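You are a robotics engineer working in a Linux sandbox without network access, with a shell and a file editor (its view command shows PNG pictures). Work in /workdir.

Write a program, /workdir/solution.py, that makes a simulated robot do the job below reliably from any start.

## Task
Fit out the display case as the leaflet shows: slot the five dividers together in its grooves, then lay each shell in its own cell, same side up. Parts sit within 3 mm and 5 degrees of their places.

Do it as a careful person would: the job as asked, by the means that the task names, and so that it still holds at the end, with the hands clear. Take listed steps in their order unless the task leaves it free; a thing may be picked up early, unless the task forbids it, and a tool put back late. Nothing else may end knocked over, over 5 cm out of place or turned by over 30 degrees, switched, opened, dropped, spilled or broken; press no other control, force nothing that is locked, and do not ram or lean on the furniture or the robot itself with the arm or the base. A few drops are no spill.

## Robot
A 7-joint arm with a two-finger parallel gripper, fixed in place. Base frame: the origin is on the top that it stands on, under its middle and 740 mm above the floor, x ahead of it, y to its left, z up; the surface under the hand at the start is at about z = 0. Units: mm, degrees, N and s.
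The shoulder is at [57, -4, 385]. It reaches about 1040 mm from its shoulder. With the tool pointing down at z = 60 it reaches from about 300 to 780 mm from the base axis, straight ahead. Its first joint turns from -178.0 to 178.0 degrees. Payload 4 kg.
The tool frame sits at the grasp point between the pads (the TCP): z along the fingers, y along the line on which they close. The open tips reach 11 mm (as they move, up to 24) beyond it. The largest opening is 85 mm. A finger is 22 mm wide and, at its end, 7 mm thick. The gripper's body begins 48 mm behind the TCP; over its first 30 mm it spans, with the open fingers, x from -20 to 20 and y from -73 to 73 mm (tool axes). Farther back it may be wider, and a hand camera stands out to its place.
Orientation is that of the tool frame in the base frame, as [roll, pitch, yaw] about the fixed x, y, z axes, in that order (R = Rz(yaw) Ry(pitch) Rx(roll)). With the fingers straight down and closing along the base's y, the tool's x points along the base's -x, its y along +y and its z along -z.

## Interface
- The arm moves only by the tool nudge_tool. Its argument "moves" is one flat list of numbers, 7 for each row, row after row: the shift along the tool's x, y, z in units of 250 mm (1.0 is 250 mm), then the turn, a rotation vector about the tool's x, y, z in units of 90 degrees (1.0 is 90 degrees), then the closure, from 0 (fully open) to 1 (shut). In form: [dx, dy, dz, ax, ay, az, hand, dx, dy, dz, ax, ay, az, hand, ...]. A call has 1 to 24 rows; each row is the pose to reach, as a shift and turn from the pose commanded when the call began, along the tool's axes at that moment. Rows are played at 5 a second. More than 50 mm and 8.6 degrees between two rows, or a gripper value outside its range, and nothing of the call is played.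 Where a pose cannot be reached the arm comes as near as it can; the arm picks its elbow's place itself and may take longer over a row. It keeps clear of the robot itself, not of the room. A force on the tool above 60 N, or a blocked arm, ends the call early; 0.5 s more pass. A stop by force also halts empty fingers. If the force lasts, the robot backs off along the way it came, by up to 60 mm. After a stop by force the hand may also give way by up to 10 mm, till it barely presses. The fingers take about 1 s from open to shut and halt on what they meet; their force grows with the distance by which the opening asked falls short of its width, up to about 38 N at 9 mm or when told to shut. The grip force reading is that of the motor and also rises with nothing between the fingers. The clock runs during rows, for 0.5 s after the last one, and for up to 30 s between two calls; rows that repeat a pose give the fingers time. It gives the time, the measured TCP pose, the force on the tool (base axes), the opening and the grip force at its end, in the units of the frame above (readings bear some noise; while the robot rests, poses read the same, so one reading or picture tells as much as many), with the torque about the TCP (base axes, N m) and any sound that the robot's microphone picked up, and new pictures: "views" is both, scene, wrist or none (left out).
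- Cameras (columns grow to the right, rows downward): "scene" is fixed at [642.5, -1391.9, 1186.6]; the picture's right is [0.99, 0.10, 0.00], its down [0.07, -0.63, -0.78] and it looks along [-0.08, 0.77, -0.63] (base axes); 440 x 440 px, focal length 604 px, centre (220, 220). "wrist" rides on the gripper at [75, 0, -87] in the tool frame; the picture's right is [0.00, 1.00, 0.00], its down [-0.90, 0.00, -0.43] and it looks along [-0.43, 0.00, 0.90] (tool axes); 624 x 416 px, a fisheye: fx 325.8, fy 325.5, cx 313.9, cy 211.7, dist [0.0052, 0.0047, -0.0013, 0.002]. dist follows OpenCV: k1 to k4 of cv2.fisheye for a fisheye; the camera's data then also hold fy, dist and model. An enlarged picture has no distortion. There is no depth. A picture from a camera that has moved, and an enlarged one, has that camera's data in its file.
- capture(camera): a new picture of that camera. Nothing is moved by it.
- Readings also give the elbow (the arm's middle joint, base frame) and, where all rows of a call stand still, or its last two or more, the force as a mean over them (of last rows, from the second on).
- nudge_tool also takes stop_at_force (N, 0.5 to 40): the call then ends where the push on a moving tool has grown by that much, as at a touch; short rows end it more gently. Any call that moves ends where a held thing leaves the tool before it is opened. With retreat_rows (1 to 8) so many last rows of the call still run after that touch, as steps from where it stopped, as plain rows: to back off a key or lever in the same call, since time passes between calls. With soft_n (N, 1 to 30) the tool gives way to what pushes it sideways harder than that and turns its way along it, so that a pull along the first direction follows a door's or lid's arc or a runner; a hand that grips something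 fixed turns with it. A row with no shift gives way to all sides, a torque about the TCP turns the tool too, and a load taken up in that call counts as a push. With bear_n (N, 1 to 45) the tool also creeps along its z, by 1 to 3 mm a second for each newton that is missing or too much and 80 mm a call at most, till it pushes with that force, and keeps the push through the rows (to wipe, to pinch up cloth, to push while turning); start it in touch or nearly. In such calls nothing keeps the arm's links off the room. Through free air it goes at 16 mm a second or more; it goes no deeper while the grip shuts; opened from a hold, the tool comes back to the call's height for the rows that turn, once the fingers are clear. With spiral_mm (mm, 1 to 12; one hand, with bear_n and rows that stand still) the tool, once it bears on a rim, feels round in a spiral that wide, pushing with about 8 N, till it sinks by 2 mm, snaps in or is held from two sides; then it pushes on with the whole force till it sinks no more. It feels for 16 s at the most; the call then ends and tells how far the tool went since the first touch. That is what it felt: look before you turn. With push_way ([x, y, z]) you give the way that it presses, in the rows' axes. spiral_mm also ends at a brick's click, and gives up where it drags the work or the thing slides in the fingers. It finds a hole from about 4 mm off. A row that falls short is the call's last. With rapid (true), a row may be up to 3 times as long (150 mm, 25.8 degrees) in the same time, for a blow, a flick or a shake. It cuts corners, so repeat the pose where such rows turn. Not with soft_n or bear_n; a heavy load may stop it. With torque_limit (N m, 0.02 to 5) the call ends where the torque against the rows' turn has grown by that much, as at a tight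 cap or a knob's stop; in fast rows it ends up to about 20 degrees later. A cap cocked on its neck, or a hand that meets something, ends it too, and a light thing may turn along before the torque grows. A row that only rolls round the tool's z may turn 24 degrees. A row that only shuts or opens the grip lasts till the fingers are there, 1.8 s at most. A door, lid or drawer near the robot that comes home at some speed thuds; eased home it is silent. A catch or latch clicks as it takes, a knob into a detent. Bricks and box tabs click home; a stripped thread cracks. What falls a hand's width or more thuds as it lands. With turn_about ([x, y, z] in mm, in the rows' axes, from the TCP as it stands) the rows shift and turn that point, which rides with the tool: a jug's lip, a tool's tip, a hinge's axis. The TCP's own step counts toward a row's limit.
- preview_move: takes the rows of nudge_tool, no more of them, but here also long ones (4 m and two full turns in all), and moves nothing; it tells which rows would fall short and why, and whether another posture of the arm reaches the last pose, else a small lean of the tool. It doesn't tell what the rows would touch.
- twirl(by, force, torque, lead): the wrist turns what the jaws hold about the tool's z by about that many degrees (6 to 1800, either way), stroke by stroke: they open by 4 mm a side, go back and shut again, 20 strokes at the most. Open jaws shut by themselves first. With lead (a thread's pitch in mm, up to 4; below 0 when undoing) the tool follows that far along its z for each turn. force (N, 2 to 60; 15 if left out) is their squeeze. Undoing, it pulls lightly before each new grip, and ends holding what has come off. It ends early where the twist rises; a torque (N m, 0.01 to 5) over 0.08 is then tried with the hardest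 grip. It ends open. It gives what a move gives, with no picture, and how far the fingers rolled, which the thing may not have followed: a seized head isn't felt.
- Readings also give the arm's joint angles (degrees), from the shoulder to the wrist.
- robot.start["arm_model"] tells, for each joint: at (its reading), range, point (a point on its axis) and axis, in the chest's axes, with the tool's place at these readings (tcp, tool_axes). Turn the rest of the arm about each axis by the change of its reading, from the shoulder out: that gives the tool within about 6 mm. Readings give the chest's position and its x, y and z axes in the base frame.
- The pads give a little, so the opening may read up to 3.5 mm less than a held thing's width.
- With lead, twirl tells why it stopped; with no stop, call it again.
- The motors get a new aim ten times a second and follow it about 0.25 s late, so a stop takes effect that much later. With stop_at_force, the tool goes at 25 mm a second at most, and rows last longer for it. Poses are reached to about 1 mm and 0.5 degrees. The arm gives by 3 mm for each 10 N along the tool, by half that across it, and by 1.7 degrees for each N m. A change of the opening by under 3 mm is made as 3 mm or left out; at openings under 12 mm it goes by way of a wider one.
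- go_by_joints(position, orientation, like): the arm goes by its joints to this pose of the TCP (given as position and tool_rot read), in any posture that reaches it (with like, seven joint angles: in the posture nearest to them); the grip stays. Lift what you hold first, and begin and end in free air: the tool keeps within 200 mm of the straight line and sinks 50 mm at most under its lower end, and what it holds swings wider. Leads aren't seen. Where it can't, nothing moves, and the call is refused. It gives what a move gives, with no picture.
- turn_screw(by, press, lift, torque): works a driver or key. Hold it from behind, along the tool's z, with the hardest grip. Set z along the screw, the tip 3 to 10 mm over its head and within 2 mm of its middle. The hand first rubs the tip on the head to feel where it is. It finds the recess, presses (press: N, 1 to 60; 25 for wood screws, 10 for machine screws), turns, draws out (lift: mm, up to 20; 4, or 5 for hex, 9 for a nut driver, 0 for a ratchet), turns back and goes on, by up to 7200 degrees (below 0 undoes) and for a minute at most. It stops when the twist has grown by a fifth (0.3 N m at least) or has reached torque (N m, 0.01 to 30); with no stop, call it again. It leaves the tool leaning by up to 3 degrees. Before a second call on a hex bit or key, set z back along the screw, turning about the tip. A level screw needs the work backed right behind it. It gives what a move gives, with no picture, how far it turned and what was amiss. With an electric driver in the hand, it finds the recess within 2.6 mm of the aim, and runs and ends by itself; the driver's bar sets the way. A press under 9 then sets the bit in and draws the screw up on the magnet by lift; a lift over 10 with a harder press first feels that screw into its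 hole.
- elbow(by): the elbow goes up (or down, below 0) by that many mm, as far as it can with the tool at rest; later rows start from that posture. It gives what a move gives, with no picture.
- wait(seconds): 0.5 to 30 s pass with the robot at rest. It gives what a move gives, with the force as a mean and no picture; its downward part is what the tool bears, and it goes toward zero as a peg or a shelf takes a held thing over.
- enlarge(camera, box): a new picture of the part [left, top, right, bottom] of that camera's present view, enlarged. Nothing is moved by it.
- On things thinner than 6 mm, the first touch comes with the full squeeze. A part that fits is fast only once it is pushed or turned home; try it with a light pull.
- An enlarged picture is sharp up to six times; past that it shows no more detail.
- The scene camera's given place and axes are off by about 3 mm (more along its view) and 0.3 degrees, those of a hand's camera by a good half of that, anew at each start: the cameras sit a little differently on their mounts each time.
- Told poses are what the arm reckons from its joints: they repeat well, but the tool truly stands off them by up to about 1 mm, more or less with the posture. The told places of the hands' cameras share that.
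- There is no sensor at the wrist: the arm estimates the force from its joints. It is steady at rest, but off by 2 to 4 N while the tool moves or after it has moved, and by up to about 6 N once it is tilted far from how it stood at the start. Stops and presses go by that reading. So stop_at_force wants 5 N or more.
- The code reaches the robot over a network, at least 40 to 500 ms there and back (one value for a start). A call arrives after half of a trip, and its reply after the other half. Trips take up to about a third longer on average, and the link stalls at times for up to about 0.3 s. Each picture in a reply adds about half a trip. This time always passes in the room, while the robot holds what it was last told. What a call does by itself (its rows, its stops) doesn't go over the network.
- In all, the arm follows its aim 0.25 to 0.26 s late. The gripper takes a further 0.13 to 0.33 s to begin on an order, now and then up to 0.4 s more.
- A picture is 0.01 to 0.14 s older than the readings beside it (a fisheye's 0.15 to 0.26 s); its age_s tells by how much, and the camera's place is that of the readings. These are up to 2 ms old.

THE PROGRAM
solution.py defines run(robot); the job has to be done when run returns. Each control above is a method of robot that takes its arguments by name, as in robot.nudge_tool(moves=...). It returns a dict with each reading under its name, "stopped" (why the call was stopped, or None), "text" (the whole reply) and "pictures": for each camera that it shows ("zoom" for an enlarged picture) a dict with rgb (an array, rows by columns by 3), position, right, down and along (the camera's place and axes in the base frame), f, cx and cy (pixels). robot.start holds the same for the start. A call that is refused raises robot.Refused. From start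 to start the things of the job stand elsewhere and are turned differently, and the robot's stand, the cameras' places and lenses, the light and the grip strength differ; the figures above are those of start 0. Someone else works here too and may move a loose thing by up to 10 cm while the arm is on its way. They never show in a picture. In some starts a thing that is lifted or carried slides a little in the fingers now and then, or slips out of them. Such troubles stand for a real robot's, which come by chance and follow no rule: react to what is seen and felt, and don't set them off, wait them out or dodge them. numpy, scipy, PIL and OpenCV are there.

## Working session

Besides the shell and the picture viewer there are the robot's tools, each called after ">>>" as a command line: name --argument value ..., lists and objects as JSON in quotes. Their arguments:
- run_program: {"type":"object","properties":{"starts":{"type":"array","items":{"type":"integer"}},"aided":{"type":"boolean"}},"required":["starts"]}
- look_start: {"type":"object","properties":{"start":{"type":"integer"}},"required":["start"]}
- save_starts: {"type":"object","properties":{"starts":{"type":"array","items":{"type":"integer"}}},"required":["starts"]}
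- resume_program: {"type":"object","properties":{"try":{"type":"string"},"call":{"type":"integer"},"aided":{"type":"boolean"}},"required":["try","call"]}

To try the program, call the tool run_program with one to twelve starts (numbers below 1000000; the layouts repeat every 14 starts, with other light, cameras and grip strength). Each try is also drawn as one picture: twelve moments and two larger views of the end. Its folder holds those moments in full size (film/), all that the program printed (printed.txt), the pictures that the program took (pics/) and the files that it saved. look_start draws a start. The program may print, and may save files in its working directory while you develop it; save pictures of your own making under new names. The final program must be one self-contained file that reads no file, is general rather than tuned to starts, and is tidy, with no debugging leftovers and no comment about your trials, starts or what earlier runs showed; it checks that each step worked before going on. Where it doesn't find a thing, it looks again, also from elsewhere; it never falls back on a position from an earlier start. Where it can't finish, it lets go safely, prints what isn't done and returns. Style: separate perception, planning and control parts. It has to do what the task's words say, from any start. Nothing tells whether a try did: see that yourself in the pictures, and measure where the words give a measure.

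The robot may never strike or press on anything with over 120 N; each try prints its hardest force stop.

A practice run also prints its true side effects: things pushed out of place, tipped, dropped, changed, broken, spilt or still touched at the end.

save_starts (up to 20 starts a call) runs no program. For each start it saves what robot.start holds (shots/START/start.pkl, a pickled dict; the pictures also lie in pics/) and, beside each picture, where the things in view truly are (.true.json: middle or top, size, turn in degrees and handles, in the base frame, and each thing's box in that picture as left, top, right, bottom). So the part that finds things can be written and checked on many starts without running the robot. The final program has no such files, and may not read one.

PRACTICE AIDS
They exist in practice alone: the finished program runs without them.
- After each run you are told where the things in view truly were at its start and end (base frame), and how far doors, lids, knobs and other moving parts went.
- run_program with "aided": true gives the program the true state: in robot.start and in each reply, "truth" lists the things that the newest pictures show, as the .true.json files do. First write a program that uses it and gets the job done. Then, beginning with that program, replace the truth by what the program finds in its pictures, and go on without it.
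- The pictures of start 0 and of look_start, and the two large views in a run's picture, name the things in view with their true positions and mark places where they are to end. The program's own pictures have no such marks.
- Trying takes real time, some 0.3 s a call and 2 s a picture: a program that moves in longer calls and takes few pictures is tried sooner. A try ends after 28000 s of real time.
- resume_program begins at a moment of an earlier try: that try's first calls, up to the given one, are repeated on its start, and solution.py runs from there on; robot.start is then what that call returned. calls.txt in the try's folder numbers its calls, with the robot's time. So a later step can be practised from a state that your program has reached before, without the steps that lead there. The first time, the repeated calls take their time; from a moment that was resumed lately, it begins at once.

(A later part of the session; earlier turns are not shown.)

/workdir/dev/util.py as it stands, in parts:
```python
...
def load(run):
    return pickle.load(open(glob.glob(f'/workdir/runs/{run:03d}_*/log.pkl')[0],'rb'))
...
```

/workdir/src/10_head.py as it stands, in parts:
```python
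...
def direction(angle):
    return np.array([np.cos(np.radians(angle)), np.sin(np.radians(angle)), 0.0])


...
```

```bash
cd /workdir; cat src/50_arm.py dev/x2.py dev/harness.py dev/build.py dev/rl.py dev/util.py
```

```text
# ---------------------------------------------------------------------------------------------
# Control: the arm
# ---------------------------------------------------------------------------------------------

ROWS_PER_CALL = 24
ROW_TURN = 8.0
FIRST_JOINT_AXIS = np.array([60.0, 0.0, 0.0])


class Failure(Exception):
    """A step did not work out."""


def between(start, goal, swing, stride):
    """Poses from `start` to `goal`, a row apart; the hand turns about the vertical by `swing`."""
    rest = Rotation.from_matrix(turn("z", -swing) @ goal.axes @ start.axes.T).as_rotvec(degrees=True)
    shift = goal.at - start.at
    count = max(1, int(np.ceil(max(np.linalg.norm(shift) / stride, np.hypot(swing, np.linalg.norm(rest)) / ROW_TURN))))
    return [Pose(start.at + t * shift,
                 turn("z", t * swing) @ Rotation.from_rotvec(t * rest, degrees=True).as_matrix() @ start.axes)
            for t in np.arange(1, count + 1) / count]


class Arm:
    """Moves the hand through poses and takes pictures. `aim` is the commanded pose, `pose` the measured."""

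    def __init__(self, robot):
        self.robot = robot
        self.mount = np.zeros(6)
        self._read(robot.start)
        self.aim = self.pose
        self.closure = float(np.clip(1.0 - self.opening / FULL_OPENING, 0.0, 1.0))

    def _read(self, reply):
        self.pose = Pose(reply["position"], turn("xyz", reply["tool_rot"]))
        self.opening = reply["gripper_width"]
        self.force = np.array(reply["wrist_force"], float)
        self.joints = np.array(reply["joint angles"], float)
        self.elbow_height = reply["elbow"][2]

    def _rows(self, poses):
        rows = []
        for pose in poses:
            step = self.aim.inverse() * pose
            rows += [*step.at / 250.0, *Rotation.from_matrix(step.axes).as_rotvec(degrees=True) / 90.0, self.closure]
        return [float(number) for number in rows]

    def follow(self, poses, **options):
        """Plays the poses as rows; False if a touch or the arm's reach ended them early."""
        for first in range(0, len(poses), ROWS_PER_CALL):
            part = poses[first:first + ROWS_PER_CALL]
            reply = self.robot.nudge_tool(moves=self._rows(part), views="none", **options)
            self._read(reply)
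            if reply["stopped"] or "out of reach" in reply["text"]:
                print('  STOP', reply['stopped'], reply['text'][:300] if not reply['stopped'] else '', self.pose.at, part[-1].at.round(1))  #D
                self.aim = self.pose
                return False
            self.aim = part[-1]
        return True

    def line(self, goal, stride=45.0, **options):
        return self.follow(between(self.aim, goal, wrap(goal.heading - self.aim.heading), stride), **options)

    def route(self, goals, stride=45.0):
        """Poses through the goals, turning the way that keeps the last joint within its range."""
        poses, last, wrist = [], self.aim, self.joints[6]
        for goal in goals:
            wrist -= wrap(bearing(goal.at - FIRST_JOINT_AXIS) - bearing(last.at - FIRST_JOINT_AXIS))
            swing = wrap(goal.heading - last.heading)
            if abs(wrist + swing) > 180.0 and abs(swing) > 20.0:
                swing -= 360.0 * np.sign(wrist + swing)
            poses += between(last, goal, swing, stride)
            last, wrist = goal, wrist + swing
        return poses

    def can_reach(self, goals):
        poses = self.route(goals)
        every = int(np.ceil(len(poses) / ROWS_PER_CALL))
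        try:
            reply = self.robot.preview_move(moves=self._rows(poses[::-1][::every][::-1]))
        except self.robot.Refused:
            return False
        return "every row is in reach" in reply["text"]

    def travel(self, goals, stride=45.0):
        """Goes through free air by way of the goals."""
        if not self.follow(self.route(goals, stride)):
            raise Failure("the arm stopped on its way")
        if np.linalg.norm(self.pose.at - self.aim.at) > 1.5:
            print('  resync', (self.pose.at - self.aim.at).round(1))  #D
            self.aim = self.pose

    def open_to(self, opening):
        self.closure = float(np.clip(1.0 - opening / FULL_OPENING, 0.0, 1.0))
        self.follow([self.aim] * 3)

    def look(self):
        reply = self.robot.capture(camera="wrist")
        return View(reply["pictures"]["wrist"], self.pose, self.opening).remounted(self.mount)

    def look_closer(self, view, point, radius):
        """An enlarged picture of what lies within `radius` of `point` in the present view."""
        middle, half = view.pixels(point), radius / view.footprint(point)
        size = np.array(view.rgb.shape[1::-1])
        box = np.concatenate([np.clip(middle - half, 0, size - 20), np.clip(middle + half, 20, size)])
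        reply = self.robot.enlarge(camera="wrist", box=[int(side) for side in box])
        return View(reply["pictures"]["zoom"], self.pose, self.opening).remounted(self.mount)

    def look_from_room(self):
        return View(self.robot.capture(camera="scene")["pictures"]["scene"])



def camera_over(point, height, heading, lean=CAMERA_PITCH):
    hand = Pose.hand([0, 0, 0], heading, lean)
    return hand.shifted(np.array([point[0], point[1], height]) - hand.world(CAMERA_OFFSET))

def divider_grip(div, s, lean, depth=10.0):
    return Pose.hand(div.world([s, 0, -depth]), div.yaw, lean) * Pose([0, 0, -tip_depth(5)])

def settle(arm, goal, hold, length):
    def errs():
        d = (goal * hold).inverse() * (arm.pose * hold)
        return d.at[0], d.at[1], np.radians(d.yaw) * length / 2
    for k in range(10):
        a, b, c = errs()
        if abs(a) < .4 and abs(b) + abs(c) < .3: break
        if abs(c) > .2:
            far = goal.swung((1.5 + .13 * k) * (-1) ** k, goal.at)
        else:
            far = goal.shifted((goal * hold).axes @ [1.3 + .17 * k, 1.3 + .11 * k, 0] * (-1) ** k)
        base = arm.pose; off = arm.aim.inverse()
        arm.follow([far, goal, goal])
    print('   settled', k, np.round(errs(), 2))

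def run(robot):
    arm = Arm(robot)
    score, case = find_fixture(View(robot.start['pictures']['scene']), CASE, [300, 0], 650)
    arm.line(arm.aim.raised(max(0, 360 - arm.aim.at[2])))
    arm.travel([camera_over(case.world([0, -40, 0]), 470, case.yaw - 90)])
    top = arm.look()
    score, case = find_fixture(top, CASE, case.at, 80)
    case, sup = fit_case(top, case, 4)
    views = []
    for h, lean, z in ((90, 0, 170), (180, 15, 150), (-90, 0, 170), (-90, 25, 130)):
        arm.travel([Pose.hand(case.at + z * UP, case.yaw + h, lean)]); arm.follow([arm.aim])
        views.append(arm.look())
    arm.mount, case = fit_mount(views, case); print(case.at, case.yaw)
    s, rack = find_fixture(top.remounted(arm.mount), RACK, case.at, 500); print('rack', s, rack.at, rack.yaw)
    yaw = case.yaw + wrap(rack.yaw - case.yaw, 180); rack = Pose.flat(*rack.at[:2], yaw)
    arm.open_to(20)
    T = CASE_FLOOR + DIVIDER_HEIGHT
    jobs = [(40, LONG, Pose.flat(0, 30.5, 180, T)), (-40, LONG, Pose.flat(0, -30.5, 180, T)),
            (80, SHORT, Pose.flat(61, 0, -90, T)), (0, SHORT, Pose.flat(0, 0, -90, T)), (-80, SHORT, Pose.flat(-61, 0, -90, T))]
    for off, length, slot in jobs:
        div = rack * Pose([0, off, 30])
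        opts = [(-35, 20), (-25, 25), (-15, 30), (-15, 35)] if length == LONG else [(-5, 15), (-5, 20), (0, 25), (0, 30), (5, 35)]
        for s, lean in opts + [(52, 20), (60, 25), (70, 30), (78, 30), (78, 35)]:
            g = divider_grip(div, s, lean)
            if arm.can_reach([g.raised(100), g.raised(40), g]): break
        print('DIVIDER', off, 'grip', s, lean)
        arm.travel([arm.aim.raised(max(0, 130 - arm.aim.at[2])), g.raised(80)]); v = arm.look()
        d2, sup = fit_divider(v, div, length, 4); e = end_offset(v, d2, length, -1, 8)
        print(' seen', (div.inverse() * d2).at.round(2), round(wrap(d2.yaw - div.yaw), 2), sup, e); div = d2
        if e is not None and length == SHORT: div = div * Pose([e, 0, 0])
        g = divider_grip(div, s, lean); arm.travel([g.raised(25)]); v = arm.look()
        d2, sup = fit_divider(v, div, length, 1.5); e = end_offset(v, d2, length, -1, 6)
        print(' seen', (div.inverse() * d2).at.round(2), round(wrap(d2.yaw - div.yaw), 2), sup, e); div = d2
        g = divider_grip(div, s, lean); ok = arm.line(g, 8, stop_at_force=10)
        arm.open_to(0); print(' gripped', ok, arm.opening, arm.force, arm.joints)
        h = arm.pose.inverse() * div; x = h.axes[:, 0] * [1, 0, 1]; x /= np.linalg.norm(x)
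        hold = Pose(h.at * [1, 0, 1], np.column_stack([x, [0, 1, 0], np.cross(x, [0, 1, 0])]))
        def held(v, hold, doubt, reach):
            d, sup = fit_divider(v, arm.pose * hold, length, doubt); e = end_offset(v, d, length, -1, reach)
            d = d * Pose([e or 0, 0, 0]); n = arm.pose.inverse() * d; c = hold.inverse() * n
            print('   held', c.at.round(2), round(c.yaw, 3), round(sup, 2), e is not None, arm.opening, arm.force)
            return n
        arm.line(g.raised(28), 10); hold = held(arm.look(), hold, 1, 6)
        mid = (rack * Pose([0, 0, 58])).shifted(0) * hold.inverse()
        goal = case * slot * hold.inverse()
        way = [mid, mid.raised(50)] if off == -80 else [arm.aim.raised(50)]
        over = (case * Pose.flat(0, -20, 0, T + 80)) * hold.inverse()
        arm.travel(way + [over, goal.raised(80)]); v = arm.look()
        c2, sup = fit_case(v, case, 2, True); print('  case', (case.inverse() * c2).at.round(2), round(wrap(c2.yaw - case.yaw), 2), round(sup, 2), arm.joints); case = c2
        hold = held(v, hold, 1, 6)
        hover = 21 if length == LONG else 25
        arm.travel([(case * slot * hold.inverse()).raised(hover)], 20)
        for k in range(4):
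            v = arm.look()
            c2, sup = fit_case(v, case, 0.6, True); print('  case', (case.inverse() * c2).at.round(2), round(wrap(c2.yaw - case.yaw), 2), round(sup, 2)); case = c2
            hold = held(v, hold, .5, 3)
            d = (case * slot).inverse() * arm.pose * hold
            print('  error', d.at.round(2), round(np.radians(d.yaw) * length / 2, 2))
            if abs(d.at[0]) < .5 and abs(d.at[1]) + abs(np.radians(d.yaw) * length / 2) < .4: break
            settle(arm, (case * slot * hold.inverse()).raised(hover), hold, length)
        z0 = (case * slot).local((arm.pose * hold).at)[2]
        for z in (12, 4, 0):
            ok = arm.line(arm.aim.raised(z - z0), 4, stop_at_force=8); z0 = z
            v = arm.look(); held(v, hold, .5, 5)
            d = (case * slot).inverse() * arm.pose * hold
            print('  down', ok, d.at.round(2), round(np.radians(d.yaw) * length / 2, 2))
            if not ok: break
        arm.open_to(16); arm.line(arm.aim.raised(70), 20); arm.look()
        arm.open_to(20)
    arm.travel([camera_over(case.world([-50, -70, 0]), 280, case.yaw - 90)]); arm.open_to(85); arm.look()


import pickle, sys, traceback
_run = run
class _Rec:
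    def __init__(s, robot):
        s._r = robot; s.start = robot.start; s.Refused = robot.Refused; s.log = [('start', {}, robot.start)]; s.t = 0
    def __getattr__(s, name):
        f = getattr(s._r, name)
        def g(**k):
            try: r = f(**k)
            except s.Refused as e:
                s.log.append((name, k, str(e))); raise
            s.log.append((name, k, r)); s.t = r.get('time_s', s.t); return r
        return g
class _Out:
    def __init__(s, rec): s.f = open('out.txt', 'w'); s.rec = rec; s.new = True
    def write(s, t):
        if s.new: s.f.write(f'[{len(s.rec.log)-1} {s.rec.t:.0f}s] ')
        s.f.write(t); s.new = t.endswith('\n'); s.f.flush()
    def flush(s): pass
def run(robot):
    rec = _Rec(robot); old = sys.stdout; sys.stdout = _Out(rec); np.set_printoptions(suppress=True, linewidth=200)
    try: _run(rec)
    except Exception: print(traceback.format_exc())
    finally:
        sys.stdout = old; pickle.dump(rec.log, open('log.pkl', 'wb'))
    print(''.join(open('out.txt').readlines()[-2:])[-300:])
import glob,sys
src=''.join(open(f).read() for f in sorted(glob.glob('/workdir/src/[0-9]*.py')))
open('/workdir/dev/prog.py','w').write(src)
if len(sys.argv)>1:
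    if sys.argv[1]=='clean': src=''.join(l for l in src.splitlines(True) if not l.rstrip().endswith('#D'))
    extra=''.join(open(f'/workdir/dev/{a}.py').read() for a in sys.argv[1:] if a!='clean')
    open('/workdir/solution.py','w').write(src.rstrip('\n')+'\n'+extra)
from prog import *
import pickle,glob
np.set_printoptions(suppress=True,linewidth=200)
def L(run,s): return pickle.load(open(glob.glob(f'/workdir/runs/{run:03d}_start{s}/log.pkl')[0],'rb'))
def pose(r): return Pose(r['position'],turn('xyz',r['tool_rot']))
def rv(R): return Rotation.from_matrix(R).as_rotvec(degrees=True)
def view(log,i,mount=np.zeros(6)):
    n,k,r=log[i]; j=i
    while 'position' not in log[j][2]: j-=1
    p=r['pictures']; pic=p.get('zoom') or p.get('wrist')
    return View(pic,pose(log[j][2]),log[j][2]['gripper_width']).remounted(np.array(mount))
import numpy as np, cv2, pickle, json, glob
def load(run):
    return pickle.load(open(glob.glob(f'/workdir/runs/{run:03d}_*/log.pkl')[0],'rb'))
def sheet(ims, cols, path='/workdir/pics/m.png', size=None, labels=None):
    if size: ims=[cv2.resize(i,(size,int(size*i.shape[0]/i.shape[1])),interpolation=cv2.INTER_AREA if size<i.shape[1] else cv2.INTER_CUBIC) for i in ims]
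    ims=[np.dstack([i]*3) if i.ndim==2 else i for i in ims]
    h=max(i.shape[0] for i in ims); w=max(i.shape[1] for i in ims)
    rows=-(-len(ims)//cols); W=np.zeros((rows*h,cols*w,3),np.uint8)
    for k,i in enumerate(ims):
        y,x=(k//cols)*h,(k%cols)*w; W[y:y+i.shape[0],x:x+i.shape[1]]=np.clip(i,0,255)
        if labels: cv2.putText(W,str(labels[k]),(x+4,y+16),0,0.5,(255,255,0),1,cv2.LINE_AA)
    cv2.imwrite(path,W[...,::-1])
def project(pic,P):
    P=np.asarray(P,float); A=np.array([pic['right'],pic['down'],pic['along']]); c=(P-pic['position'])@A.T
    if pic.get('model')=='fisheye':
        r=np.hypot(c[...,0],c[...,1])+1e-9; t=np.arctan2(r,c[...,2]); k=pic['dist']
        d=t*(1+k[0]*t**2+k[1]*t**4+k[2]*t**6+k[3]*t**8)
        return np.stack([pic['f']*d*c[...,0]/r+pic['cx'],pic['fy']*d*c[...,1]/r+pic['cy']],-1)
    return np.stack([pic['f']*c[...,0]/c[...,2]+pic['cx'],pic['f']*c[...,1]/c[...,2]+pic['cy']],-1)
def ray(pic,uv):
    uv=np.asarray(uv,float); A=np.array([pic['right'],pic['down'],pic['along']])
    x=(uv[...,0]-pic['cx'])/pic['f']; y=(uv[...,1]-pic['cy'])/pic.get('fy',pic['f'])
    if pic.get('model')=='fisheye':
        d=np.hypot(x,y)+1e-12; t=d.copy(); k=pic['dist']
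        for _ in range(5): t=d/(1+k[0]*t**2+k[1]*t**4+k[2]*t**6+k[3]*t**8)
        c=np.stack([np.sin(t)*x/d,np.sin(t)*y/d,np.cos(t)],-1)
    else: c=np.stack([x,y,np.ones_like(x)],-1)
    c=c@A; return c/np.linalg.norm(c,axis=-1,keepdims=True)
def hit(pic,uv,z):
    r=ray(pic,uv); return pic['position']+r*((z-pic['position'][2])/r[...,2:3])
def ortho(pic,c,z,hw,hh,res,yaw=0):
    u=np.arange(-hw,hw+1e-6,res); v=np.arange(hh,-hh-1e-6,-res); U,V=np.meshgrid(u,v); a=np.radians(yaw)
    P=np.stack([c[0]+U*np.cos(a)-V*np.sin(a),c[1]+U*np.sin(a)+V*np.cos(a),U*0+z],-1)
    m=project(pic,P).astype(np.float32)
    return cv2.remap(pic['rgb'],m[...,0],m[...,1],cv2.INTER_CUBIC)
```

```bash
cd /workdir; cat dev/x3.py dev/shl.py dev/outl2.py; ls runs/014_start105 runs/014_start105/pics | head -60; cat runs/014_start105/out.txt | head -60
```

```text
def camera_over(point, height, heading, lean=CAMERA_PITCH):
    hand = Pose.hand([0, 0, 0], heading, lean)
    return hand.shifted(np.array([point[0], point[1], height]) - hand.world(CAMERA_OFFSET))

def run(robot):
    arm = Arm(robot)
    score, case = find_fixture(View(robot.start['pictures']['scene']), CASE, [300, 0], 650)
    arm.line(arm.aim.raised(max(0, 360 - arm.aim.at[2])))
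    arm.travel([camera_over(case.world([0, -40, 0]), 470, case.yaw - 90)])
    top = arm.look()
    score, case = find_fixture(top, CASE, case.at, 80)
    case, sup = fit_case(top, case, 4)
    views = []
    for h, lean, z in ((90, 0, 170), (180, 0, 150), (-90, 0, 170), (-45, 25, 130)):
        arm.travel([Pose.hand(case.at + z * UP, case.yaw + h, lean)]); arm.follow([arm.aim])
        views.append(arm.look())
    arm.mount, case = fit_mount(views, case); print(case.at, case.yaw)
    T = Pose.flat(0, 0, 0) if case.yaw > -20 else Pose.flat(0, 0, -45) 
    org = np.array([660, 325.5, 0]) if case.yaw > -20 else np.array([697, -236, 0])
    names = 'snail urchin teal mussel conch clam scallop periwinkle cockle turret cowrie whelk'.split()
    for k, n in enumerate(names):
        p = org + T.world([64 * (k // 4 - 1), 62 * (k % 4 - 2), 18])
        g = camera_over(p, 190, T.yaw - 110 - 10 * (k // 4), 10)
        arm.travel([g]); arm.follow([arm.aim]); v = arm.look(); arm.look_closer(v, p, 33); print('SHELL', n, p, arm.joints)
    p = org + T.world([-112, 165, 68])
    g = Pose.hand(org + T.world([-112, 75, 175]), T.yaw + 90, -30)
    arm.travel([Pose.hand(org + T.world([-150, 0, 180]), T.yaw + 180), Pose.hand(org + T.world([-150, 0, 180]), T.yaw + 90), g]); arm.follow([arm.aim])
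    v = arm.look(); arm.look_closer(v, p, 70)
    for a in (-25, 25):
        arm.look_closer(v, p + T.world([a, 0, 0]), 42)
from rl import *
from util import sheet
import re
names='snail urchin teal mussel conch clam scallop periwinkle cockle turret cowrie whelk'.split()
YAW=dict(scallop=74,cockle=89,mussel=98,clam=113,whelk=72,snail=65,turret=100,periwinkle=85,urchin=76,cowrie=111,conch=102,teal=86.5)
HT=dict(scallop=16,cockle=22,mussel=17,clam=17,whelk=20,snail=22,turret=17,periwinkle=20,urchin=20,cowrie=20,conch=22,teal=22)
order='scallop cockle mussel clam whelk snail turret periwinkle urchin cowrie conch teal'.split()
CELL={n:(-91.5+61*(i%4),61-61*(i//4)) for i,n in enumerate(order)}
D={n:[] for n in names}
for s in (105,106,110):
    log=L(14,s); line=open(f'/workdir/runs/014_start{s}/out.txt').readline()
    M=np.array(re.search(r'mount \[(.*)\]',line).group(1).split(),float)[3:9]
    A=s!=105; T=Pose.flat(0,0,-45 if A else 0); org=np.array([697,-236,0.]) if A else np.array([660,325.5,0])
    for k,n in enumerate(names):
        p=org+T.world([64*(k//4-1),62*(k%4-2),8+HT[n]/2])
        D[n].append((view(log,20+4*k,M),Pose(p,turn('z',YAW[n]+T.yaw-60)),view(log,19+4*k,M)))
leaf=np.load('leaf.npy')
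def leafcut(n,half=26,pitch=.2):
    a=np.arange(-round(half/pitch),round(half/pitch)+1)*pitch; u,v=np.meshgrid(a,a)
    return cv2.remap(leaf.astype(np.float32),((u+CELL[n][0]+140)*4).astype(np.float32),((110-v-CELL[n][1])*4).astype(np.float32),cv2.INTER_CUBIC)
if __name__=='__main__':
    ims=[]
    for n in order:
        ims.append(leafcut(n)[::-1])
        for v,f,_ in D[n]: ims.append(v.plan(f,(26,26),.2)[1][::-1])
    sheet(ims,8,size=190)
from shl import *
from scipy import ndimage as ni
from scipy.optimize import minimize
def resample(P,n):
    P=np.vstack([P,P[:1]]); d=np.r_[0,np.cumsum(np.linalg.norm(np.diff(P,axis=0),axis=1))]; t=np.arange(n)/n*d[-1]
    return np.c_[np.interp(t,d,P[:,0]),np.interp(t,d,P[:,1])]
def normals(P,s=1.0):
    T=gaussian_filter1d(np.roll(P,-1,0)-np.roll(P,1,0),s,axis=0,mode='wrap'); T/=np.linalg.norm(T,axis=1)[:,None]; return np.c_[T[:,1],-T[:,0]]
def leaf_outline(n):
    im=cv2.GaussianBlur(leafcut(n,24,.1),(0,0),1.5); bg=np.median(np.vstack([im[:15].reshape(-1,3),im[-15:].reshape(-1,3)]),0)
    m=np.linalg.norm(im-bg,axis=-1)>(30 if n=='periwinkle' else 60)
    m=cv2.morphologyEx(m.astype(np.uint8),cv2.MORPH_CLOSE,cv2.getStructuringElement(cv2.MORPH_ELLIPSE,(9,9) if n in('periwinkle','mussel') else (3,3)))
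    c=max(cv2.findContours(m,cv2.RETR_EXTERNAL,cv2.CHAIN_APPROX_NONE)[0],key=cv2.contourArea)[:,0]*.1-24
    if cv2.contourArea(c.astype(np.float32),True)<0: c=c[::-1]
    P=resample(gaussian_filter1d(c,2.5,axis=0,mode='wrap'),300); return P-.35*normals(P,2)
def prof(v,f,P,N,a):
    Q=P[:,None]+a[None,:,None]*N[:,None]; c=v.sample(f.world(np.dstack([Q,np.zeros(Q.shape[:2])]))); c=np.sqrt(c+4)*16
    c=gaussian_filter1d(c,1.0,axis=0,mode='wrap'); return np.linalg.norm(gaussian_filter1d(c,3,axis=1,order=1),axis=-1)
def align(v,f,P):
    N=normals(P,2); a=np.arange(-10,11)*.07
    def cost(x,s):
        g=prof(v,f*Pose.flat(*x),P,N,a*s); g=g/(g+1.5); return -(g*np.exp(-(a/.35)**2/2)).mean()
    x=np.zeros(3)
    for s in (3,1): x=minimize(cost,x,args=(s,),method='Nelder-Mead',options=dict(initial_simplex=np.vstack([x,x+np.diag([.5,.5,1.5])]),xatol=.01,fatol=1e-6)).x
    return x
if __name__=='__main__':
    OUT={}; ims=[]; POS={}
    for n in order:
        P=P0=leaf_outline(n); X=[align(v,f,P) for v,f,_ in D[n]]
        F=[f*Pose.flat(*x) for (v,f,_),x in zip(D[n],X)]
        for it in range(3):
            N=normals(P,2); a=np.arange(-20,21)*.06
            G=sum((lambda g:g/(g+3))(prof(v,f,P,N,a)) for (v,_,_),f in zip(D[n],F))*np.exp(-(a/(1.0 if it==0 else .6))**2/2)
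            G=gaussian_filter1d(G,2.0 if n=='periwinkle' else .7,axis=0,mode='wrap'); off=gaussian_filter1d(a[G.argmax(1)],3 if n=='periwinkle' else .8,mode='wrap')
            P=resample(P+off[:,None]*N,300)
            if it==0: print(n,np.round(X,1).tolist(),'mean off',off.mean().round(2),off.std().round(2))
            F=[f*Pose.flat(*align(v,f,P)) for (v,_,_),f in zip(D[n],F)]
        OUT[n]=P; POS[n]=F
        im=D[n][0][0].plan(F[0],(24,24),.15)[1].astype(np.uint8).copy()
        cv2.polylines(im,[((P0+24)/.15*16).astype(np.int32)],True,(255,255,0),1,cv2.LINE_AA,4)
        cv2.polylines(im,[((P+24)/.15*16).astype(np.int32)],True,(0,0,255),1,cv2.LINE_AA,4); ims.append(im[::-1])
    pickle.dump((OUT,POS),open('out14.pkl','wb')); sheet(ims,4)
    P=OUT['urchin']; t=np.degrees(np.arctan2(P[:,1],P[:,0]))%360; r=np.interp(np.arange(360),np.sort(t),np.hypot(*P.T)[np.argsort(t)],period=360)
    f=np.abs(np.fft.rfft(r))/180; print([(k,round(f[k],2)) for k in range(1,70) if f[k]>.025])
runs/014_start105:
calls.txt
film
film.png
log.pkl
out.txt
pics
printed.txt
solution.py

runs/014_start105/pics:
000_scene.json
000_scene.png
000_wrist.json
000_wrist.png
005_wrist.json
005_wrist.png
009_wrist.json
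009_wrist.png
013_wrist.json
013_wrist.png
016_wrist.json
016_wrist.png
020_wrist.json
020_wrist.png
024_wrist.json
024_wrist.png
025_zoom.json
025_zoom.png
028_wrist.json
028_wrist.png
029_zoom.json
029_zoom.png
033_wrist.json
033_wrist.png
034_zoom.json
034_zoom.png
037_wrist.json
037_wrist.png
038_zoom.json
038_zoom.png
042_wrist.json
042_wrist.png
043_zoom.json
043_zoom.png
046_wrist.json
046_wrist.png
047_zoom.json
047_zoom.png
051_wrist.json
051_wrist.png
052_zoom.json
052_zoom.png
055_wrist.json
055_wrist.png
056_zoom.json
056_zoom.png
060_wrist.json
060_wrist.png
061_zoom.json
[16 29s] mount [ 2.71 -2.8  -0.02 -0.66  1.65  4.43  0.03  0.04  0.05 -0.06  0.14  0.12  0.09 -0.09  0.05  0.01  0.16 -0.09 -0.05 -0.21 -0.18] 0.16
[16 29s] [385.399342   298.72984997   0.        ] -0.08174080526732362
[20 33s] SHELL snail [596.  201.5  18. ] [  3.3  51.4 -11.9  93.9   1.   30.1  58.8]
[24 36s] SHELL urchin [596.  263.5  18. ] [ 11.   52.5 -10.5  90.7   0.4  31.2  52.7]
[28 38s] SHELL teal [596.  325.5  18. ] [18.4 54.3 -9.  85.6 -0.1 33.6 46.8]
[32 41s] SHELL mussel [596.  387.5  18. ] [25.2 56.6 -7.7 79.  -0.3 37.  41.3]
[36 44s] SHELL conch [660.  201.5  18. ] [ 6.2 54.9 -7.8 83.4 -2.1 35.3 51.4]
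[40 47s] SHELL clam [660.  263.5  18. ] [13.3 56.2 -6.5 79.8 -2.4 36.8 45.4]
[44 50s] SHELL scallop [660.  325.5  18. ] [19.9 58.2 -5.2 74.4 -2.5 39.4 39.6]
[48 53s] SHELL periwinkle [660.  387.5  18. ] [26.1 61.1 -4.  67.  -2.6 43.4 34.1]
[52 56s] SHELL cockle [724.  201.5  18. ] [ 9.1 59.6 -3.5 70.7 -5.  42.  42.8]
[56 59s] SHELL turret [724.  263.5  18. ] [15.4 61.2 -2.4 66.6 -5.  43.9 36.9]
[60 62s] SHELL cowrie [724.  325.5  18. ] [21.4 63.6 -1.2 60.4 -4.9 47.2 31.2]
[64 64s] SHELL whelk [724.  387.5  18. ] [26.8 67.2 -0.1 51.7 -4.8 51.9 25.8]
```

View /workdir/start0/pics/000_scene.png

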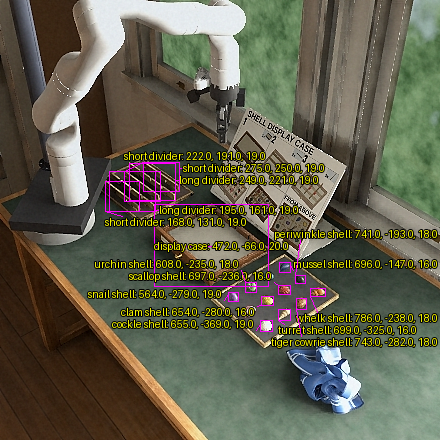

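```bash
cd /workdir/dev; python3 shl.py; cp ../pics/m.png ../pics/shells.png; ls ../runs/014_start105/pics | tail -14; cat ../shots/0/*.true.json | head -c 3000; ls ../shots/0 ../shots/0/*
```

```text
070_zoom.json
070_zoom.png
073_wrist.json
073_wrist.png
074_zoom.json
074_zoom.png
078_wrist.json
078_wrist.png
079_zoom.json
079_zoom.png
080_zoom.json
080_zoom.png
081_zoom.json
081_zoom.png
../shots/0/start.pkl

../shots/0:
pics
start.pkl

../shots/0/pics:
000_scene.json
000_scene.png
000_scene.true.json
000_wrist.json
000_wrist.png
000_wrist.true.jsoncat: '../shots/0/*.true.json': No such file or directory
```

View /workdir/pics/shells.png

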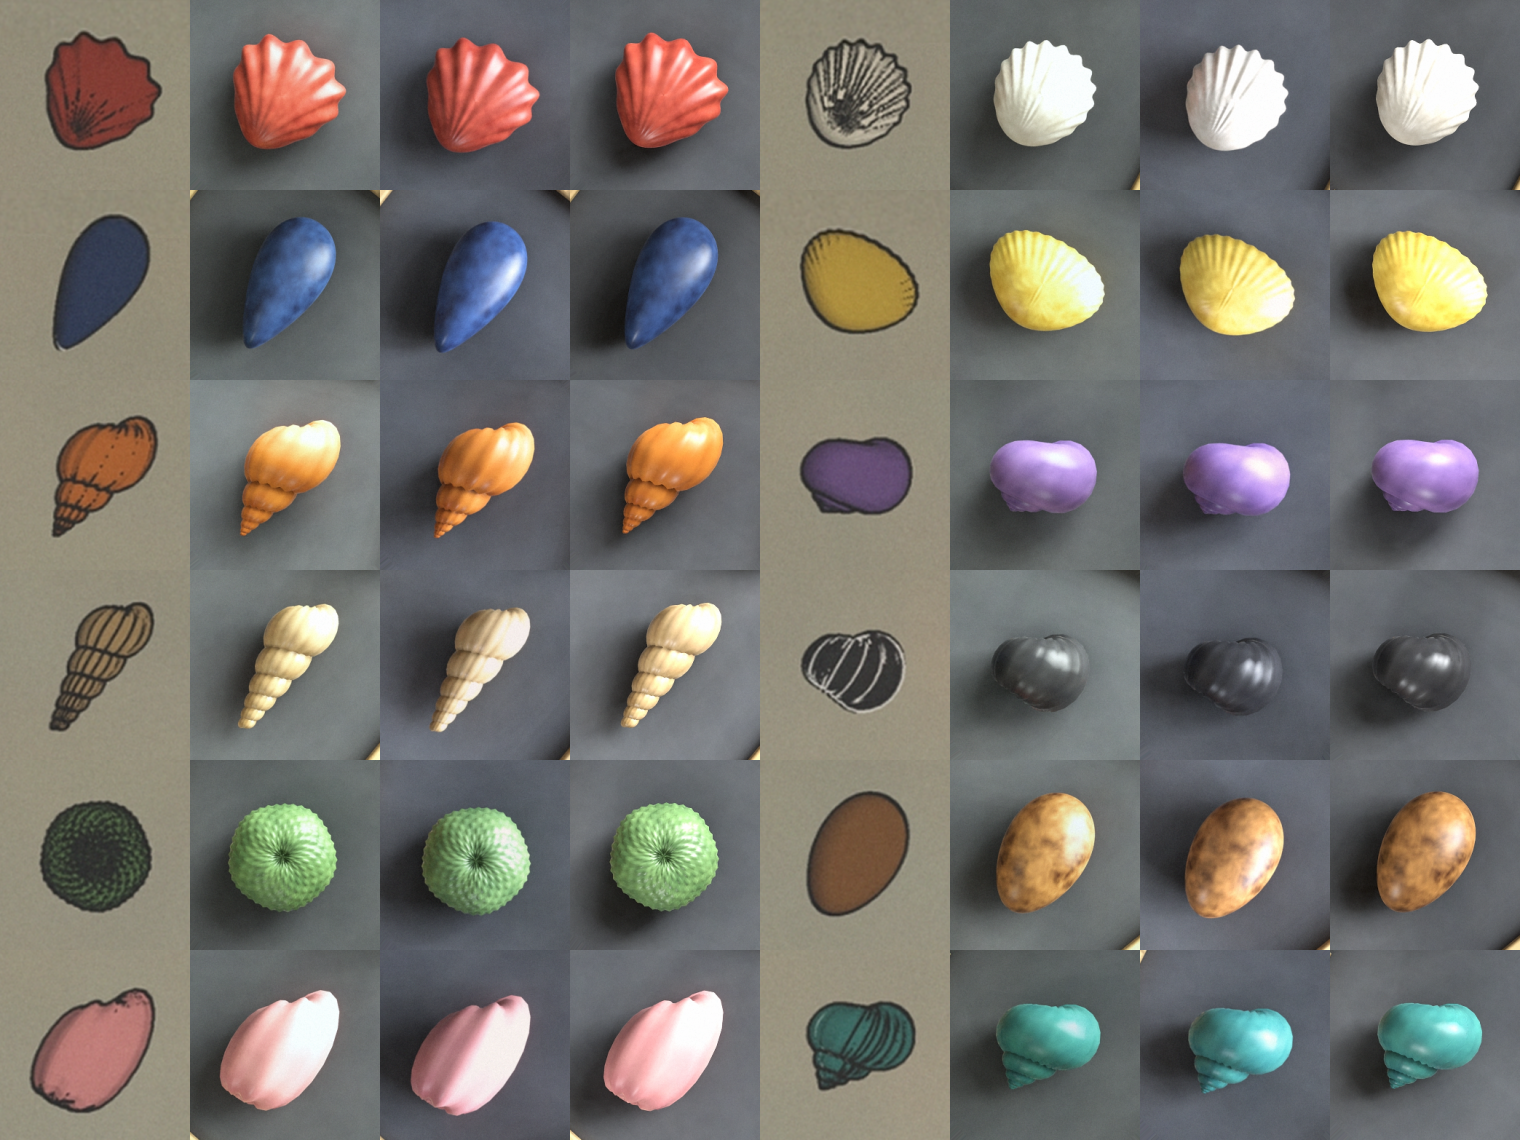

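```bash
cd /workdir/dev; cat > grips.py <<'E'
from shl import *
from scipy.interpolate import CubicSpline
OUT,POS=pickle.load(open('out14.pkl','rb'))
ims=[]
for n in order:
    P=OUT[n]; t=np.unwrap(np.arctan2(P[:,1],P[:,0])); star=(np.diff(t)>0).mean()
    c=P.mean(0); m=cv2.moments(P.astype(np.float32)); cen=np.array([m['m10'],m['m01']])/m['m00']
    A=np.arange(180); W=[];res=[]
    for a in A:
        d=direction(a)[:2]; s=P@d; W.append(s.max()-s.min())
    W=np.array(W)
    for a in A:
        if W[a]<=min(W[(a+k)%180] for k in range(-4,5)):
            d=direction(a)[:2]; e=direction(a+90)[:2]; s=P@d; l=(P-cen)@e
            hi=l[s>s.max()-.25]; lo=l[s<s.min()+.25]
            depth=min(max(W[(a+k)%180] for k in range(0,16)),max(W[(a-k)%180] for k in range(0,16)))-W[a]
            res.append(f'\n    a={a} w={W[a]:.1f} mid={(s.max()+s.min())/2:.1f} depth={depth:.2f} hi[{hi.min():.1f},{hi.max():.1f}] lo[{lo.min():.1f},{lo.max():.1f}]')
    print(n,'star',star.round(2),'cen',cen.round(1),'wmax',W.max().round(1),''.join(res))
E
python3 grips.py; python3 -c "
import pickle
s=pickle.load(open('/workdir/shots/0/start.pkl','rb')); 
for j in s['arm_model']['joints'] if 'joints' in s['arm_model'] else s['arm_model']: print(j)
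"; python3 -c "
import json
for t in json.load(open('/workdir/shots/0/pics/000_scene.true.json')): print(t)" | cut -c1-250
```

```text
scallop star 1.0 cen [0.8 0.7] wmax 32.0 
    a=3 w=30.9 mid=2.4 depth=0.16 hi[-1.0,0.3] lo[-4.9,5.9]
    a=24 w=30.8 mid=1.5 depth=0.24 hi[-6.8,2.1] lo[-7.1,-1.7]
    a=54 w=31.5 mid=-0.0 depth=0.37 hi[-6.4,4.5] lo[-2.4,0.3]
    a=79 w=31.5 mid=0.3 depth=0.21 hi[-2.8,7.4] lo[1.5,5.2]
    a=117 w=30.5 mid=1.5 depth=0.81 hi[-3.8,4.1] lo[-2.5,1.2]
    a=160 w=30.9 mid=-1.1 depth=0.50 hi[-8.0,0.5] lo[-6.4,1.4]
cockle star 1.0 cen [0.3 0.1] wmax 29.9 
    a=11 w=28.4 mid=1.0 depth=0.02 hi[-1.5,-0.3] lo[-5.3,1.5]
    a=37 w=29.3 mid=0.3 depth=0.02 hi[-3.4,2.3] lo[-4.2,0.4]
    a=56 w=29.7 mid=-0.1 depth=0.08 hi[-3.1,2.8] lo[-2.1,1.6]
    a=74 w=29.6 mid=-0.0 depth=0.00 hi[-2.7,3.3] lo[-0.8,3.2]
    a=118 w=28.0 mid=0.6 depth=0.11 hi[-3.8,1.7] lo[-2.5,4.4]
    a=139 w=27.8 mid=0.0 depth=0.13 hi[-4.5,1.2] lo[-2.8,-1.0]
    a=151 w=27.8 mid=-0.2 depth=0.12 hi[-2.9,-1.1] lo[-4.8,1.3]
    a=158 w=27.8 mid=-0.6 depth=0.06 hi[-4.3,1.8] lo[-3.1,-1.9]
    a=172 w=27.9 mid=-0.8 depth=0.14 hi[-2.7,-0.5] lo[-4.2,1.3]
mussel star 1.0 cen [1.3 2. ] wmax 39.7 
    a=152 w=21.0 mid=-0.4 depth=0.79 hi[-7.3,-0.6] lo[-7.5,-1.4]
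clam star 1.0 cen [0.4 0.6] wmax 33.9 
    a=58 w=25.8 mid=0.0 depth=0.49 hi[-3.3,2.0] lo[-2.5,2.2]
whelk star 1.0 cen [1.7 2.1] wmax 39.6 
    a=125 w=20.4 mid=2.0 depth=1.25 hi[-2.0,1.8] lo[-6.7,7.7]
snail star 1.0 cen [ 1.  -0.1] wmax 29.4 
    a=35 w=27.0 mid=1.3 depth=0.02 hi[-4.5,-0.4] lo[-3.2,7.0]
    a=91 w=20.0 mid=-0.4 depth=2.58 hi[-7.8,8.0] lo[-6.1,-1.7]
turret star 1.0 cen [1.6 2.5] wmax 41.9 
    a=137 w=16.8 mid=2.2 depth=1.27 hi[-5.4,-2.9] lo[-11.4,20.9]
periwinkle star 1.0 cen [ 0.2 -1.1] wmax 27.8 
    a=9 w=27.5 mid=-0.4 depth=0.04 hi[-2.1,3.1] lo[0.3,3.7]
    a=95 w=21.3 mid=-2.2 depth=0.38 hi[-5.8,8.3] lo[-3.2,-0.6]
urchin star 1.0 cen [ 0.2 -0.3] wmax 29.9 
    a=4 w=29.9 mid=0.2 depth=0.04 hi[-2.5,0.6] lo[-3.0,0.2]
    a=21 w=29.8 mid=-0.3 depth=0.10 hi[-4.0,3.2] lo[-1.3,1.8]
    a=31 w=29.8 mid=-0.2 depth=0.04 hi[-1.9,3.1] lo[-0.8,2.6]
    a=40 w=29.8 mid=-0.1 depth=0.03 hi[-0.1,3.0] lo[-0.6,2.7]
    a=56 w=29.8 mid=0.1 depth=0.12 hi[-1.8,1.6] lo[-3.0,3.8]
    a=78 w=29.8 mid=-0.3 depth=0.05 hi[-2.9,0.4] lo[-2.7,0.7]
    a=93 w=29.7 mid=-0.6 depth=0.04 hi[-4.0,2.8] lo[-1.2,1.8]
    a=105 w=29.7 mid=-0.5 depth=0.04 hi[-0.9,4.1] lo[-0.3,2.8]
    a=129 w=29.8 mid=-0.1 depth=0.15 hi[-1.8,1.3] lo[-2.8,3.7]
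    a=134 w=29.8 mid=-0.1 depth=0.13 hi[-1.3,1.8] lo[-4.0,3.1]
    a=150 w=29.9 mid=-0.4 depth=0.04 hi[-3.3,0.4] lo[-2.7,0.7]
    a=165 w=29.7 mid=-0.5 depth=0.16 hi[-2.4,2.9] lo[-1.2,1.9]
cowrie star 1.0 cen [0.5 0.5] wmax 35.8 
    a=150 w=23.9 mid=-0.2 depth=0.85 hi[-4.7,1.5] lo[-4.9,1.4]
conch star 1.0 cen [-0.4 -2. ] wmax 39.5 
    a=137 w=25.1 mid=-0.8 depth=0.75 hi[-2.1,4.0] lo[-0.8,6.4]
teal star 1.0 cen [1.  1.2] wmax 30.5 
    a=14 w=28.2 mid=2.4 depth=0.55 hi[-1.9,2.1] lo[-10.1,5.2]
    a=108 w=21.7 mid=1.8 depth=1.57 hi[2.6,6.6] lo[-7.3,12.8]
    a=177 w=28.7 mid=-1.6 depth=0.03 hi[-3.9,-0.1] lo[-3.7,0.3]
at
range
point
axis
slides
tcp
tool_axes
time_s
things
```

```bash
cd /workdir/dev; python3 -c "
import pickle
s=pickle.load(open('/workdir/shots/0/start.pkl','rb')); print(s['arm_model']); print(s.keys())
"; python3 -c "
import json
for t in json.load(open('/workdir/shots/0/pics/000_scene.true.json'))['things']: print(t)" | cut -c1-230; cat ../runs/014_start105/printed.txt | tail -5; cat ../runs/013_start101/out.txt | head -70
```

```text
{'at': [-39.65, 41.79, -74.54, 87.63, 40.48, 81.55, 142.62], 'range': [[-175.0, 175.0], [-126.0, 126.0], [-175.0, 175.0], [2.0, 145.0], [-175.0, 175.0], [-117.0, 117.0], [-175.0, 175.0]], 'point': [[60.0, 0.0, -128.3], [56.6, -4.1, 0.0], [160.4, -98.5, 156.9], [265.9, -183.7, 317.9], [427.9, -55.0, 291.4], [511.3, 8.4, 275.8], [511.2, 8.5, 108.4]], 'axis': [[0.0, 0.0, 1.0], [0.6381, 0.7699, 0.0], [-0.513, 0.4252, -0.7456], [-0.3832, 0.6639, 0.6422], [-0.7886, -0.5971, 0.1467], [-0.6037, 0.7972, 0.0001], [-0.0002, -0.0003, 1.0]], 'slides': [False, False, False, False, False, False, False], 'tcp': [511.2, 8.6, -33.7], 'tool_axes': [[-1.0, 0.0044, -0.0002], [0.0044, 1.0, 0.0003], [0.0002, 0.0003, -1.0]]}
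dict_keys(['stopped', 'text', 'time_s', 'position', 'tool_rot', 'wrist_force', 'ft_torque', 'gripper_width', 'gripper_force', 'joint angles', 'elbow', 'chest position', 'chest axes', 'pictures', 'arm_model'])
{'name': 'display case', 'centre': [472.0, -66.0, 20.0], 'size': [271.0, 233.0, 40.0], 'yaw': -46.0, 'tilt': 0, 'foot_top_z': [0.0, 40.0], 'box': [154, 204, 268, 286]}
{'name': 'long divider', 'centre': [195.0, 161.0, 19.0], 'size': [247.0, 5.0, 22.0], 'yaw': -42.0, 'tilt': 0, 'foot_top_z': [8.0, 30.0], 'box': [109, 171, 155, 211]}
{'name': 'long divider', 'centre': [249.0, 221.0, 19.0], 'size': [247.0, 5.0, 22.0], 'yaw': -42.0, 'tilt': 0, 'foot_top_z': [8.0, 30.0], 'box': [129, 163, 175, 200]}
{'name': 'short divider', 'centre': [168.0, 131.0, 19.0], 'size': [186.0, 5.0, 22.0], 'yaw': -42.0, 'tilt': 0, 'foot_top_z': [8.0, 30.0], 'box': [105, 181, 139, 211]}
{'name': 'short divider', 'centre': [222.0, 191.0, 19.0], 'size': [186.0, 5.0, 22.0], 'yaw': -42.0, 'tilt': 0, 'foot_top_z': [8.0, 30.0], 'box': [124, 171, 160, 201]}
{'name': 'short divider', 'centre': [275.0, 250.0, 19.0], 'size': [186.0, 5.0, 22.0], 'yaw': -42.0, 'tilt': 0, 'foot_top_z': [8.0, 30.0], 'box': [143, 162, 179, 191]}
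{'name': 'scallop shell', 'centre': [697.0, -236.0, 16.0], 'size': [31.0, 32.0, 16.0], 'yaw': 29.0, 'tilt': 0, 'foot_top_z': [8.0, 24.0], 'box': [278, 285, 290, 294]}
{'name': 'cockle shell', 'centre': [655.0, -369.0, 19.0], 'size': [29.0, 28.0, 22.0], 'yaw': 44.0, 'tilt': 0, 'foot_top_z': [8.0, 30.0], 'box': [260, 320, 272, 331]}
{'name': 'mussel shell', 'centre': [696.0, -147.0, 16.0], 'size': [39.0, 21.0, 17.0], 'yaw': 53.0, 'tilt': 0, 'foot_top_z': [8.0, 25.0], 'box': [279, 262, 290, 272]}
{'name': 'clam shell', 'centre': [654.0, -280.0, 16.0], 'size': [26.0, 34.0, 17.0], 'yaw': 68.0, 'tilt': 0, 'foot_top_z': [8.0, 25.0], 'box': [261, 296, 273, 305]}
{'name': 'whelk shell', 'centre': [786.0, -238.0, 18.0], 'size': [39.0, 23.0, 20.0], 'yaw': 27.0, 'tilt': 0, 'foot_top_z': [8.0, 28.0], 'box': [310, 288, 325, 296]}
{'name': 'snail shell', 'centre': [564.0, -279.0, 19.0], 'size': [26.0, 28.0, 22.0], 'yaw': 20.0, 'tilt': 0, 'foot_top_z': [8.0, 30.0], 'box': [228, 292, 238, 301]}
{'name': 'turret shell', 'centre': [699.0, -325.0, 16.0], 'size': [42.0, 18.0, 17.0], 'yaw': 55.0, 'tilt': 0, 'foot_top_z': [8.0, 25.0], 'box': [278, 309, 290, 320]}
{'name': 'periwinkle shell', 'centre': [741.0, -193.0, 18.0], 'size': [23.0, 26.0, 20.0], 'yaw': 40.0, 'tilt': 0, 'foot_top_z': [8.0, 28.0], 'box': [295, 275, 305, 283]}
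{'name': 'urchin shell', 'centre': [608.0, -235.0, 18.0], 'size': [29.0, 30.0, 20.0], 'yaw': 31.0, 'tilt': 0, 'foot_top_z': [8.0, 28.0], 'box': [245, 282, 256, 292]}
{'name': 'tiger cowrie shell', 'centre': [743.0, -282.0, 18.0], 'size': [35.0, 24.0, 20.0], 'yaw': 66.0, 'tilt': 0, 'foot_top_z': [8.0, 28.0], 'box': [296, 298, 306, 309]}
[60 62s] SHELL cowrie [724.  325.5  18. ] [21.4 63.6 -1.2 60.4 -4.9 47.2 31.2]
[64 64s] SHELL whelk [724.  387.5  18. ] [26.8 67.2 -0.1 51.7 -4.8 51.9 25.8]

[15 23s] mount [ 0.3   1.94 -0.14  0.12 -1.06 -1.84  0.05  0.05  0.01  0.04  0.01  0.01 -0.04 -0.09  0.18 -0.05 -0.05 -0.03  0.04  0.13 -0.1 ] 0.17
[15 23s] [476.54320425 -47.26880769   0.        ] -45.30992461534491
[15 23s] rack 0.7289911508560181 [242.3534973  185.92463381   0.        ] 133.0
[17 26s] DIVIDER 40 grip -35 20
[19 29s]  seen [ 0.   -0.42  0.  ] -0.05 1.0 -7.930306205106149
[21 30s]  seen [-0.    0.45  0.  ] 0.14 1.0 None
[23 34s]  gripped True 4.8 [1.1 1.8 1.6] [ 11.1  55.6 -25.5 131.7  50.6   2.1  55.3]
[25 35s]    held [-2.48  0.11  0.  ] -0.248 0.97 True 4.8 [ 1.7  2.3 -3.2]
[28 44s]   case [0.09 0.47 0.  ] 0.06 0.96 [ 27.4  43.1  32.3 120.1 -36.8  10.  -14.4]
[28 44s]    held [-0.32 -0.2   0.  ] 0.415 1.0 True 4.8 [0.2 0.7 0.5]
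[30 45s]   case [ 0.26 -0.89  0.  ] -0.15 0.96
[30 45s]    held [-0.63  0.39  0.  ] -0.136 1.0 True 4.8 [ 1.5  3.  -0.4]
[30 45s]   error [ 0.12 -0.59 20.4 ] 0.29
[33 49s]    settled 3 [-0.12  0.1  -0.15]
[34 49s]   case [-0.23  0.27  0.  ] 0.06 0.92
[34 49s]    held [ 0.66 -0.15 -0.  ] 0.144 1.0 True 4.8 [1.7 1.1 0.5]
[34 49s]   error [ 0.29  0.23 20.56] 0.03
[36 51s]    held [-0.03  0.11 -0.  ] -0.015 1.0 True 4.8 [ 0.1  1.3 -0.2]
[36 51s]   down True [ 0.29  0.23 12.86] 0.03
[38 52s]    held [ 0.21  0.02 -0.  ] -0.007 1.0 True 4.8 [2.2 2.  2.5]
[38 52s]   down True [0.03 0.01 5.12] 0.03
[40 53s]    held [1.14 0.02 0.  ] 0.04 1.0 True 4.8 [1.4 0.7 2. ]
[40 53s]   down True [ 0.24 -0.06  1.02] 0.03
[49 58s] DIVIDER -40 grip 52 20
[51 64s]  seen [ 0.   -0.41  0.  ] -0.04 0.9912280701754386 None
[53 66s]  seen [0.   0.34 0.  ] 0.08 1.0 None
[55 70s]  gripped True 4.8 [-0.5  1.8  1.2] [ -7.2  54.9 -19.8 138.9  72.8   0.4  53.9]
[57 71s]    held [0.   0.34 0.  ] -0.13 1.0 False 4.8 [0.6 0.8 0.1]
[60 79s]   case [-0.04 -0.    0.  ] 0.02 0.94 [ 23.9  36.2  18.8 138.3 -48.   -7.1  -6.4]
[60 79s]    held [-0.   -0.35  0.  ] 0.22 1.0 False 4.8 [ 2.   2.4 -0.1]
[62 80s]   case [-0.   -0.17  0.  ] -0.08 0.81
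[62 80s]    held [ 0.   -0.16 -0.  ] -0.03 1.0 False 4.8 [1.1 1.  0.7]
[62 80s]   error [ 0.3   0.04 20.79] -0.29
[64 82s]    held [-0.   -0.08 -0.  ] -0.083 1.0 False 4.8 [1.6 1.3 2.5]
[64 82s]   down True [-0.48 -0.07 12.41] -0.07
[66 83s]    held [0.   0.16 0.  ] 0.016 1.0 False 4.8 [2.5 1.5 2.6]
[66 83s]   down True [-0.62 -0.24  4.91] -0.29
[68 84s]    held [ 0.   -0.22 -0.  ] -0.004 1.0 False 4.8 [1.1 2.6 8.3]
[68 84s]   down True [-0.76 -0.21  3.21] -0.07
[82 89s] DIVIDER 80 grip 78 35
[83 94s]   STOP None time_s: 93.8
position: [404.5, 6.8, 128.6]
tool_rot: [179.9, -22.3, -15.7]
wrist_force: [0.5, 0.1, -0.6]
ft_torque: [0.07, 0.27, 0.15]
gripper_width: 20.0
gripper_force: 0.0
joint angles: [-29.4, 52.9, -57.6, 144.9, -66.7, -56.4, 44.5]
elbow: [344.8, -170.0, 643.0]
out of reach, approached as far as [404.5   6.8 128.6] [363.9 172.9 120.5]
[83 94s] Traceback (most recent call last):
  File "solution.py", line 662, in run
    try: _run(rec)
         ~~~~^^^^^
  File "solution.py", line 595, in run
    arm.travel([arm.aim.raised(max(0, 130 - arm.aim.at[2])), g.raised(80)]); v = arm.look()
    ~~~~~~~~~~^^^^^^^^^^^^^^^^^^^^^^^^^^^^^^^^^^^^^^^^^^^^^^^^^^^^^^^^^^^^^
  File "solution.py", line 522, in travel
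    raise Failure("the arm stopped on its way")
<run_path>.Failure: the arm stopped on its way
[83 94s] 
```

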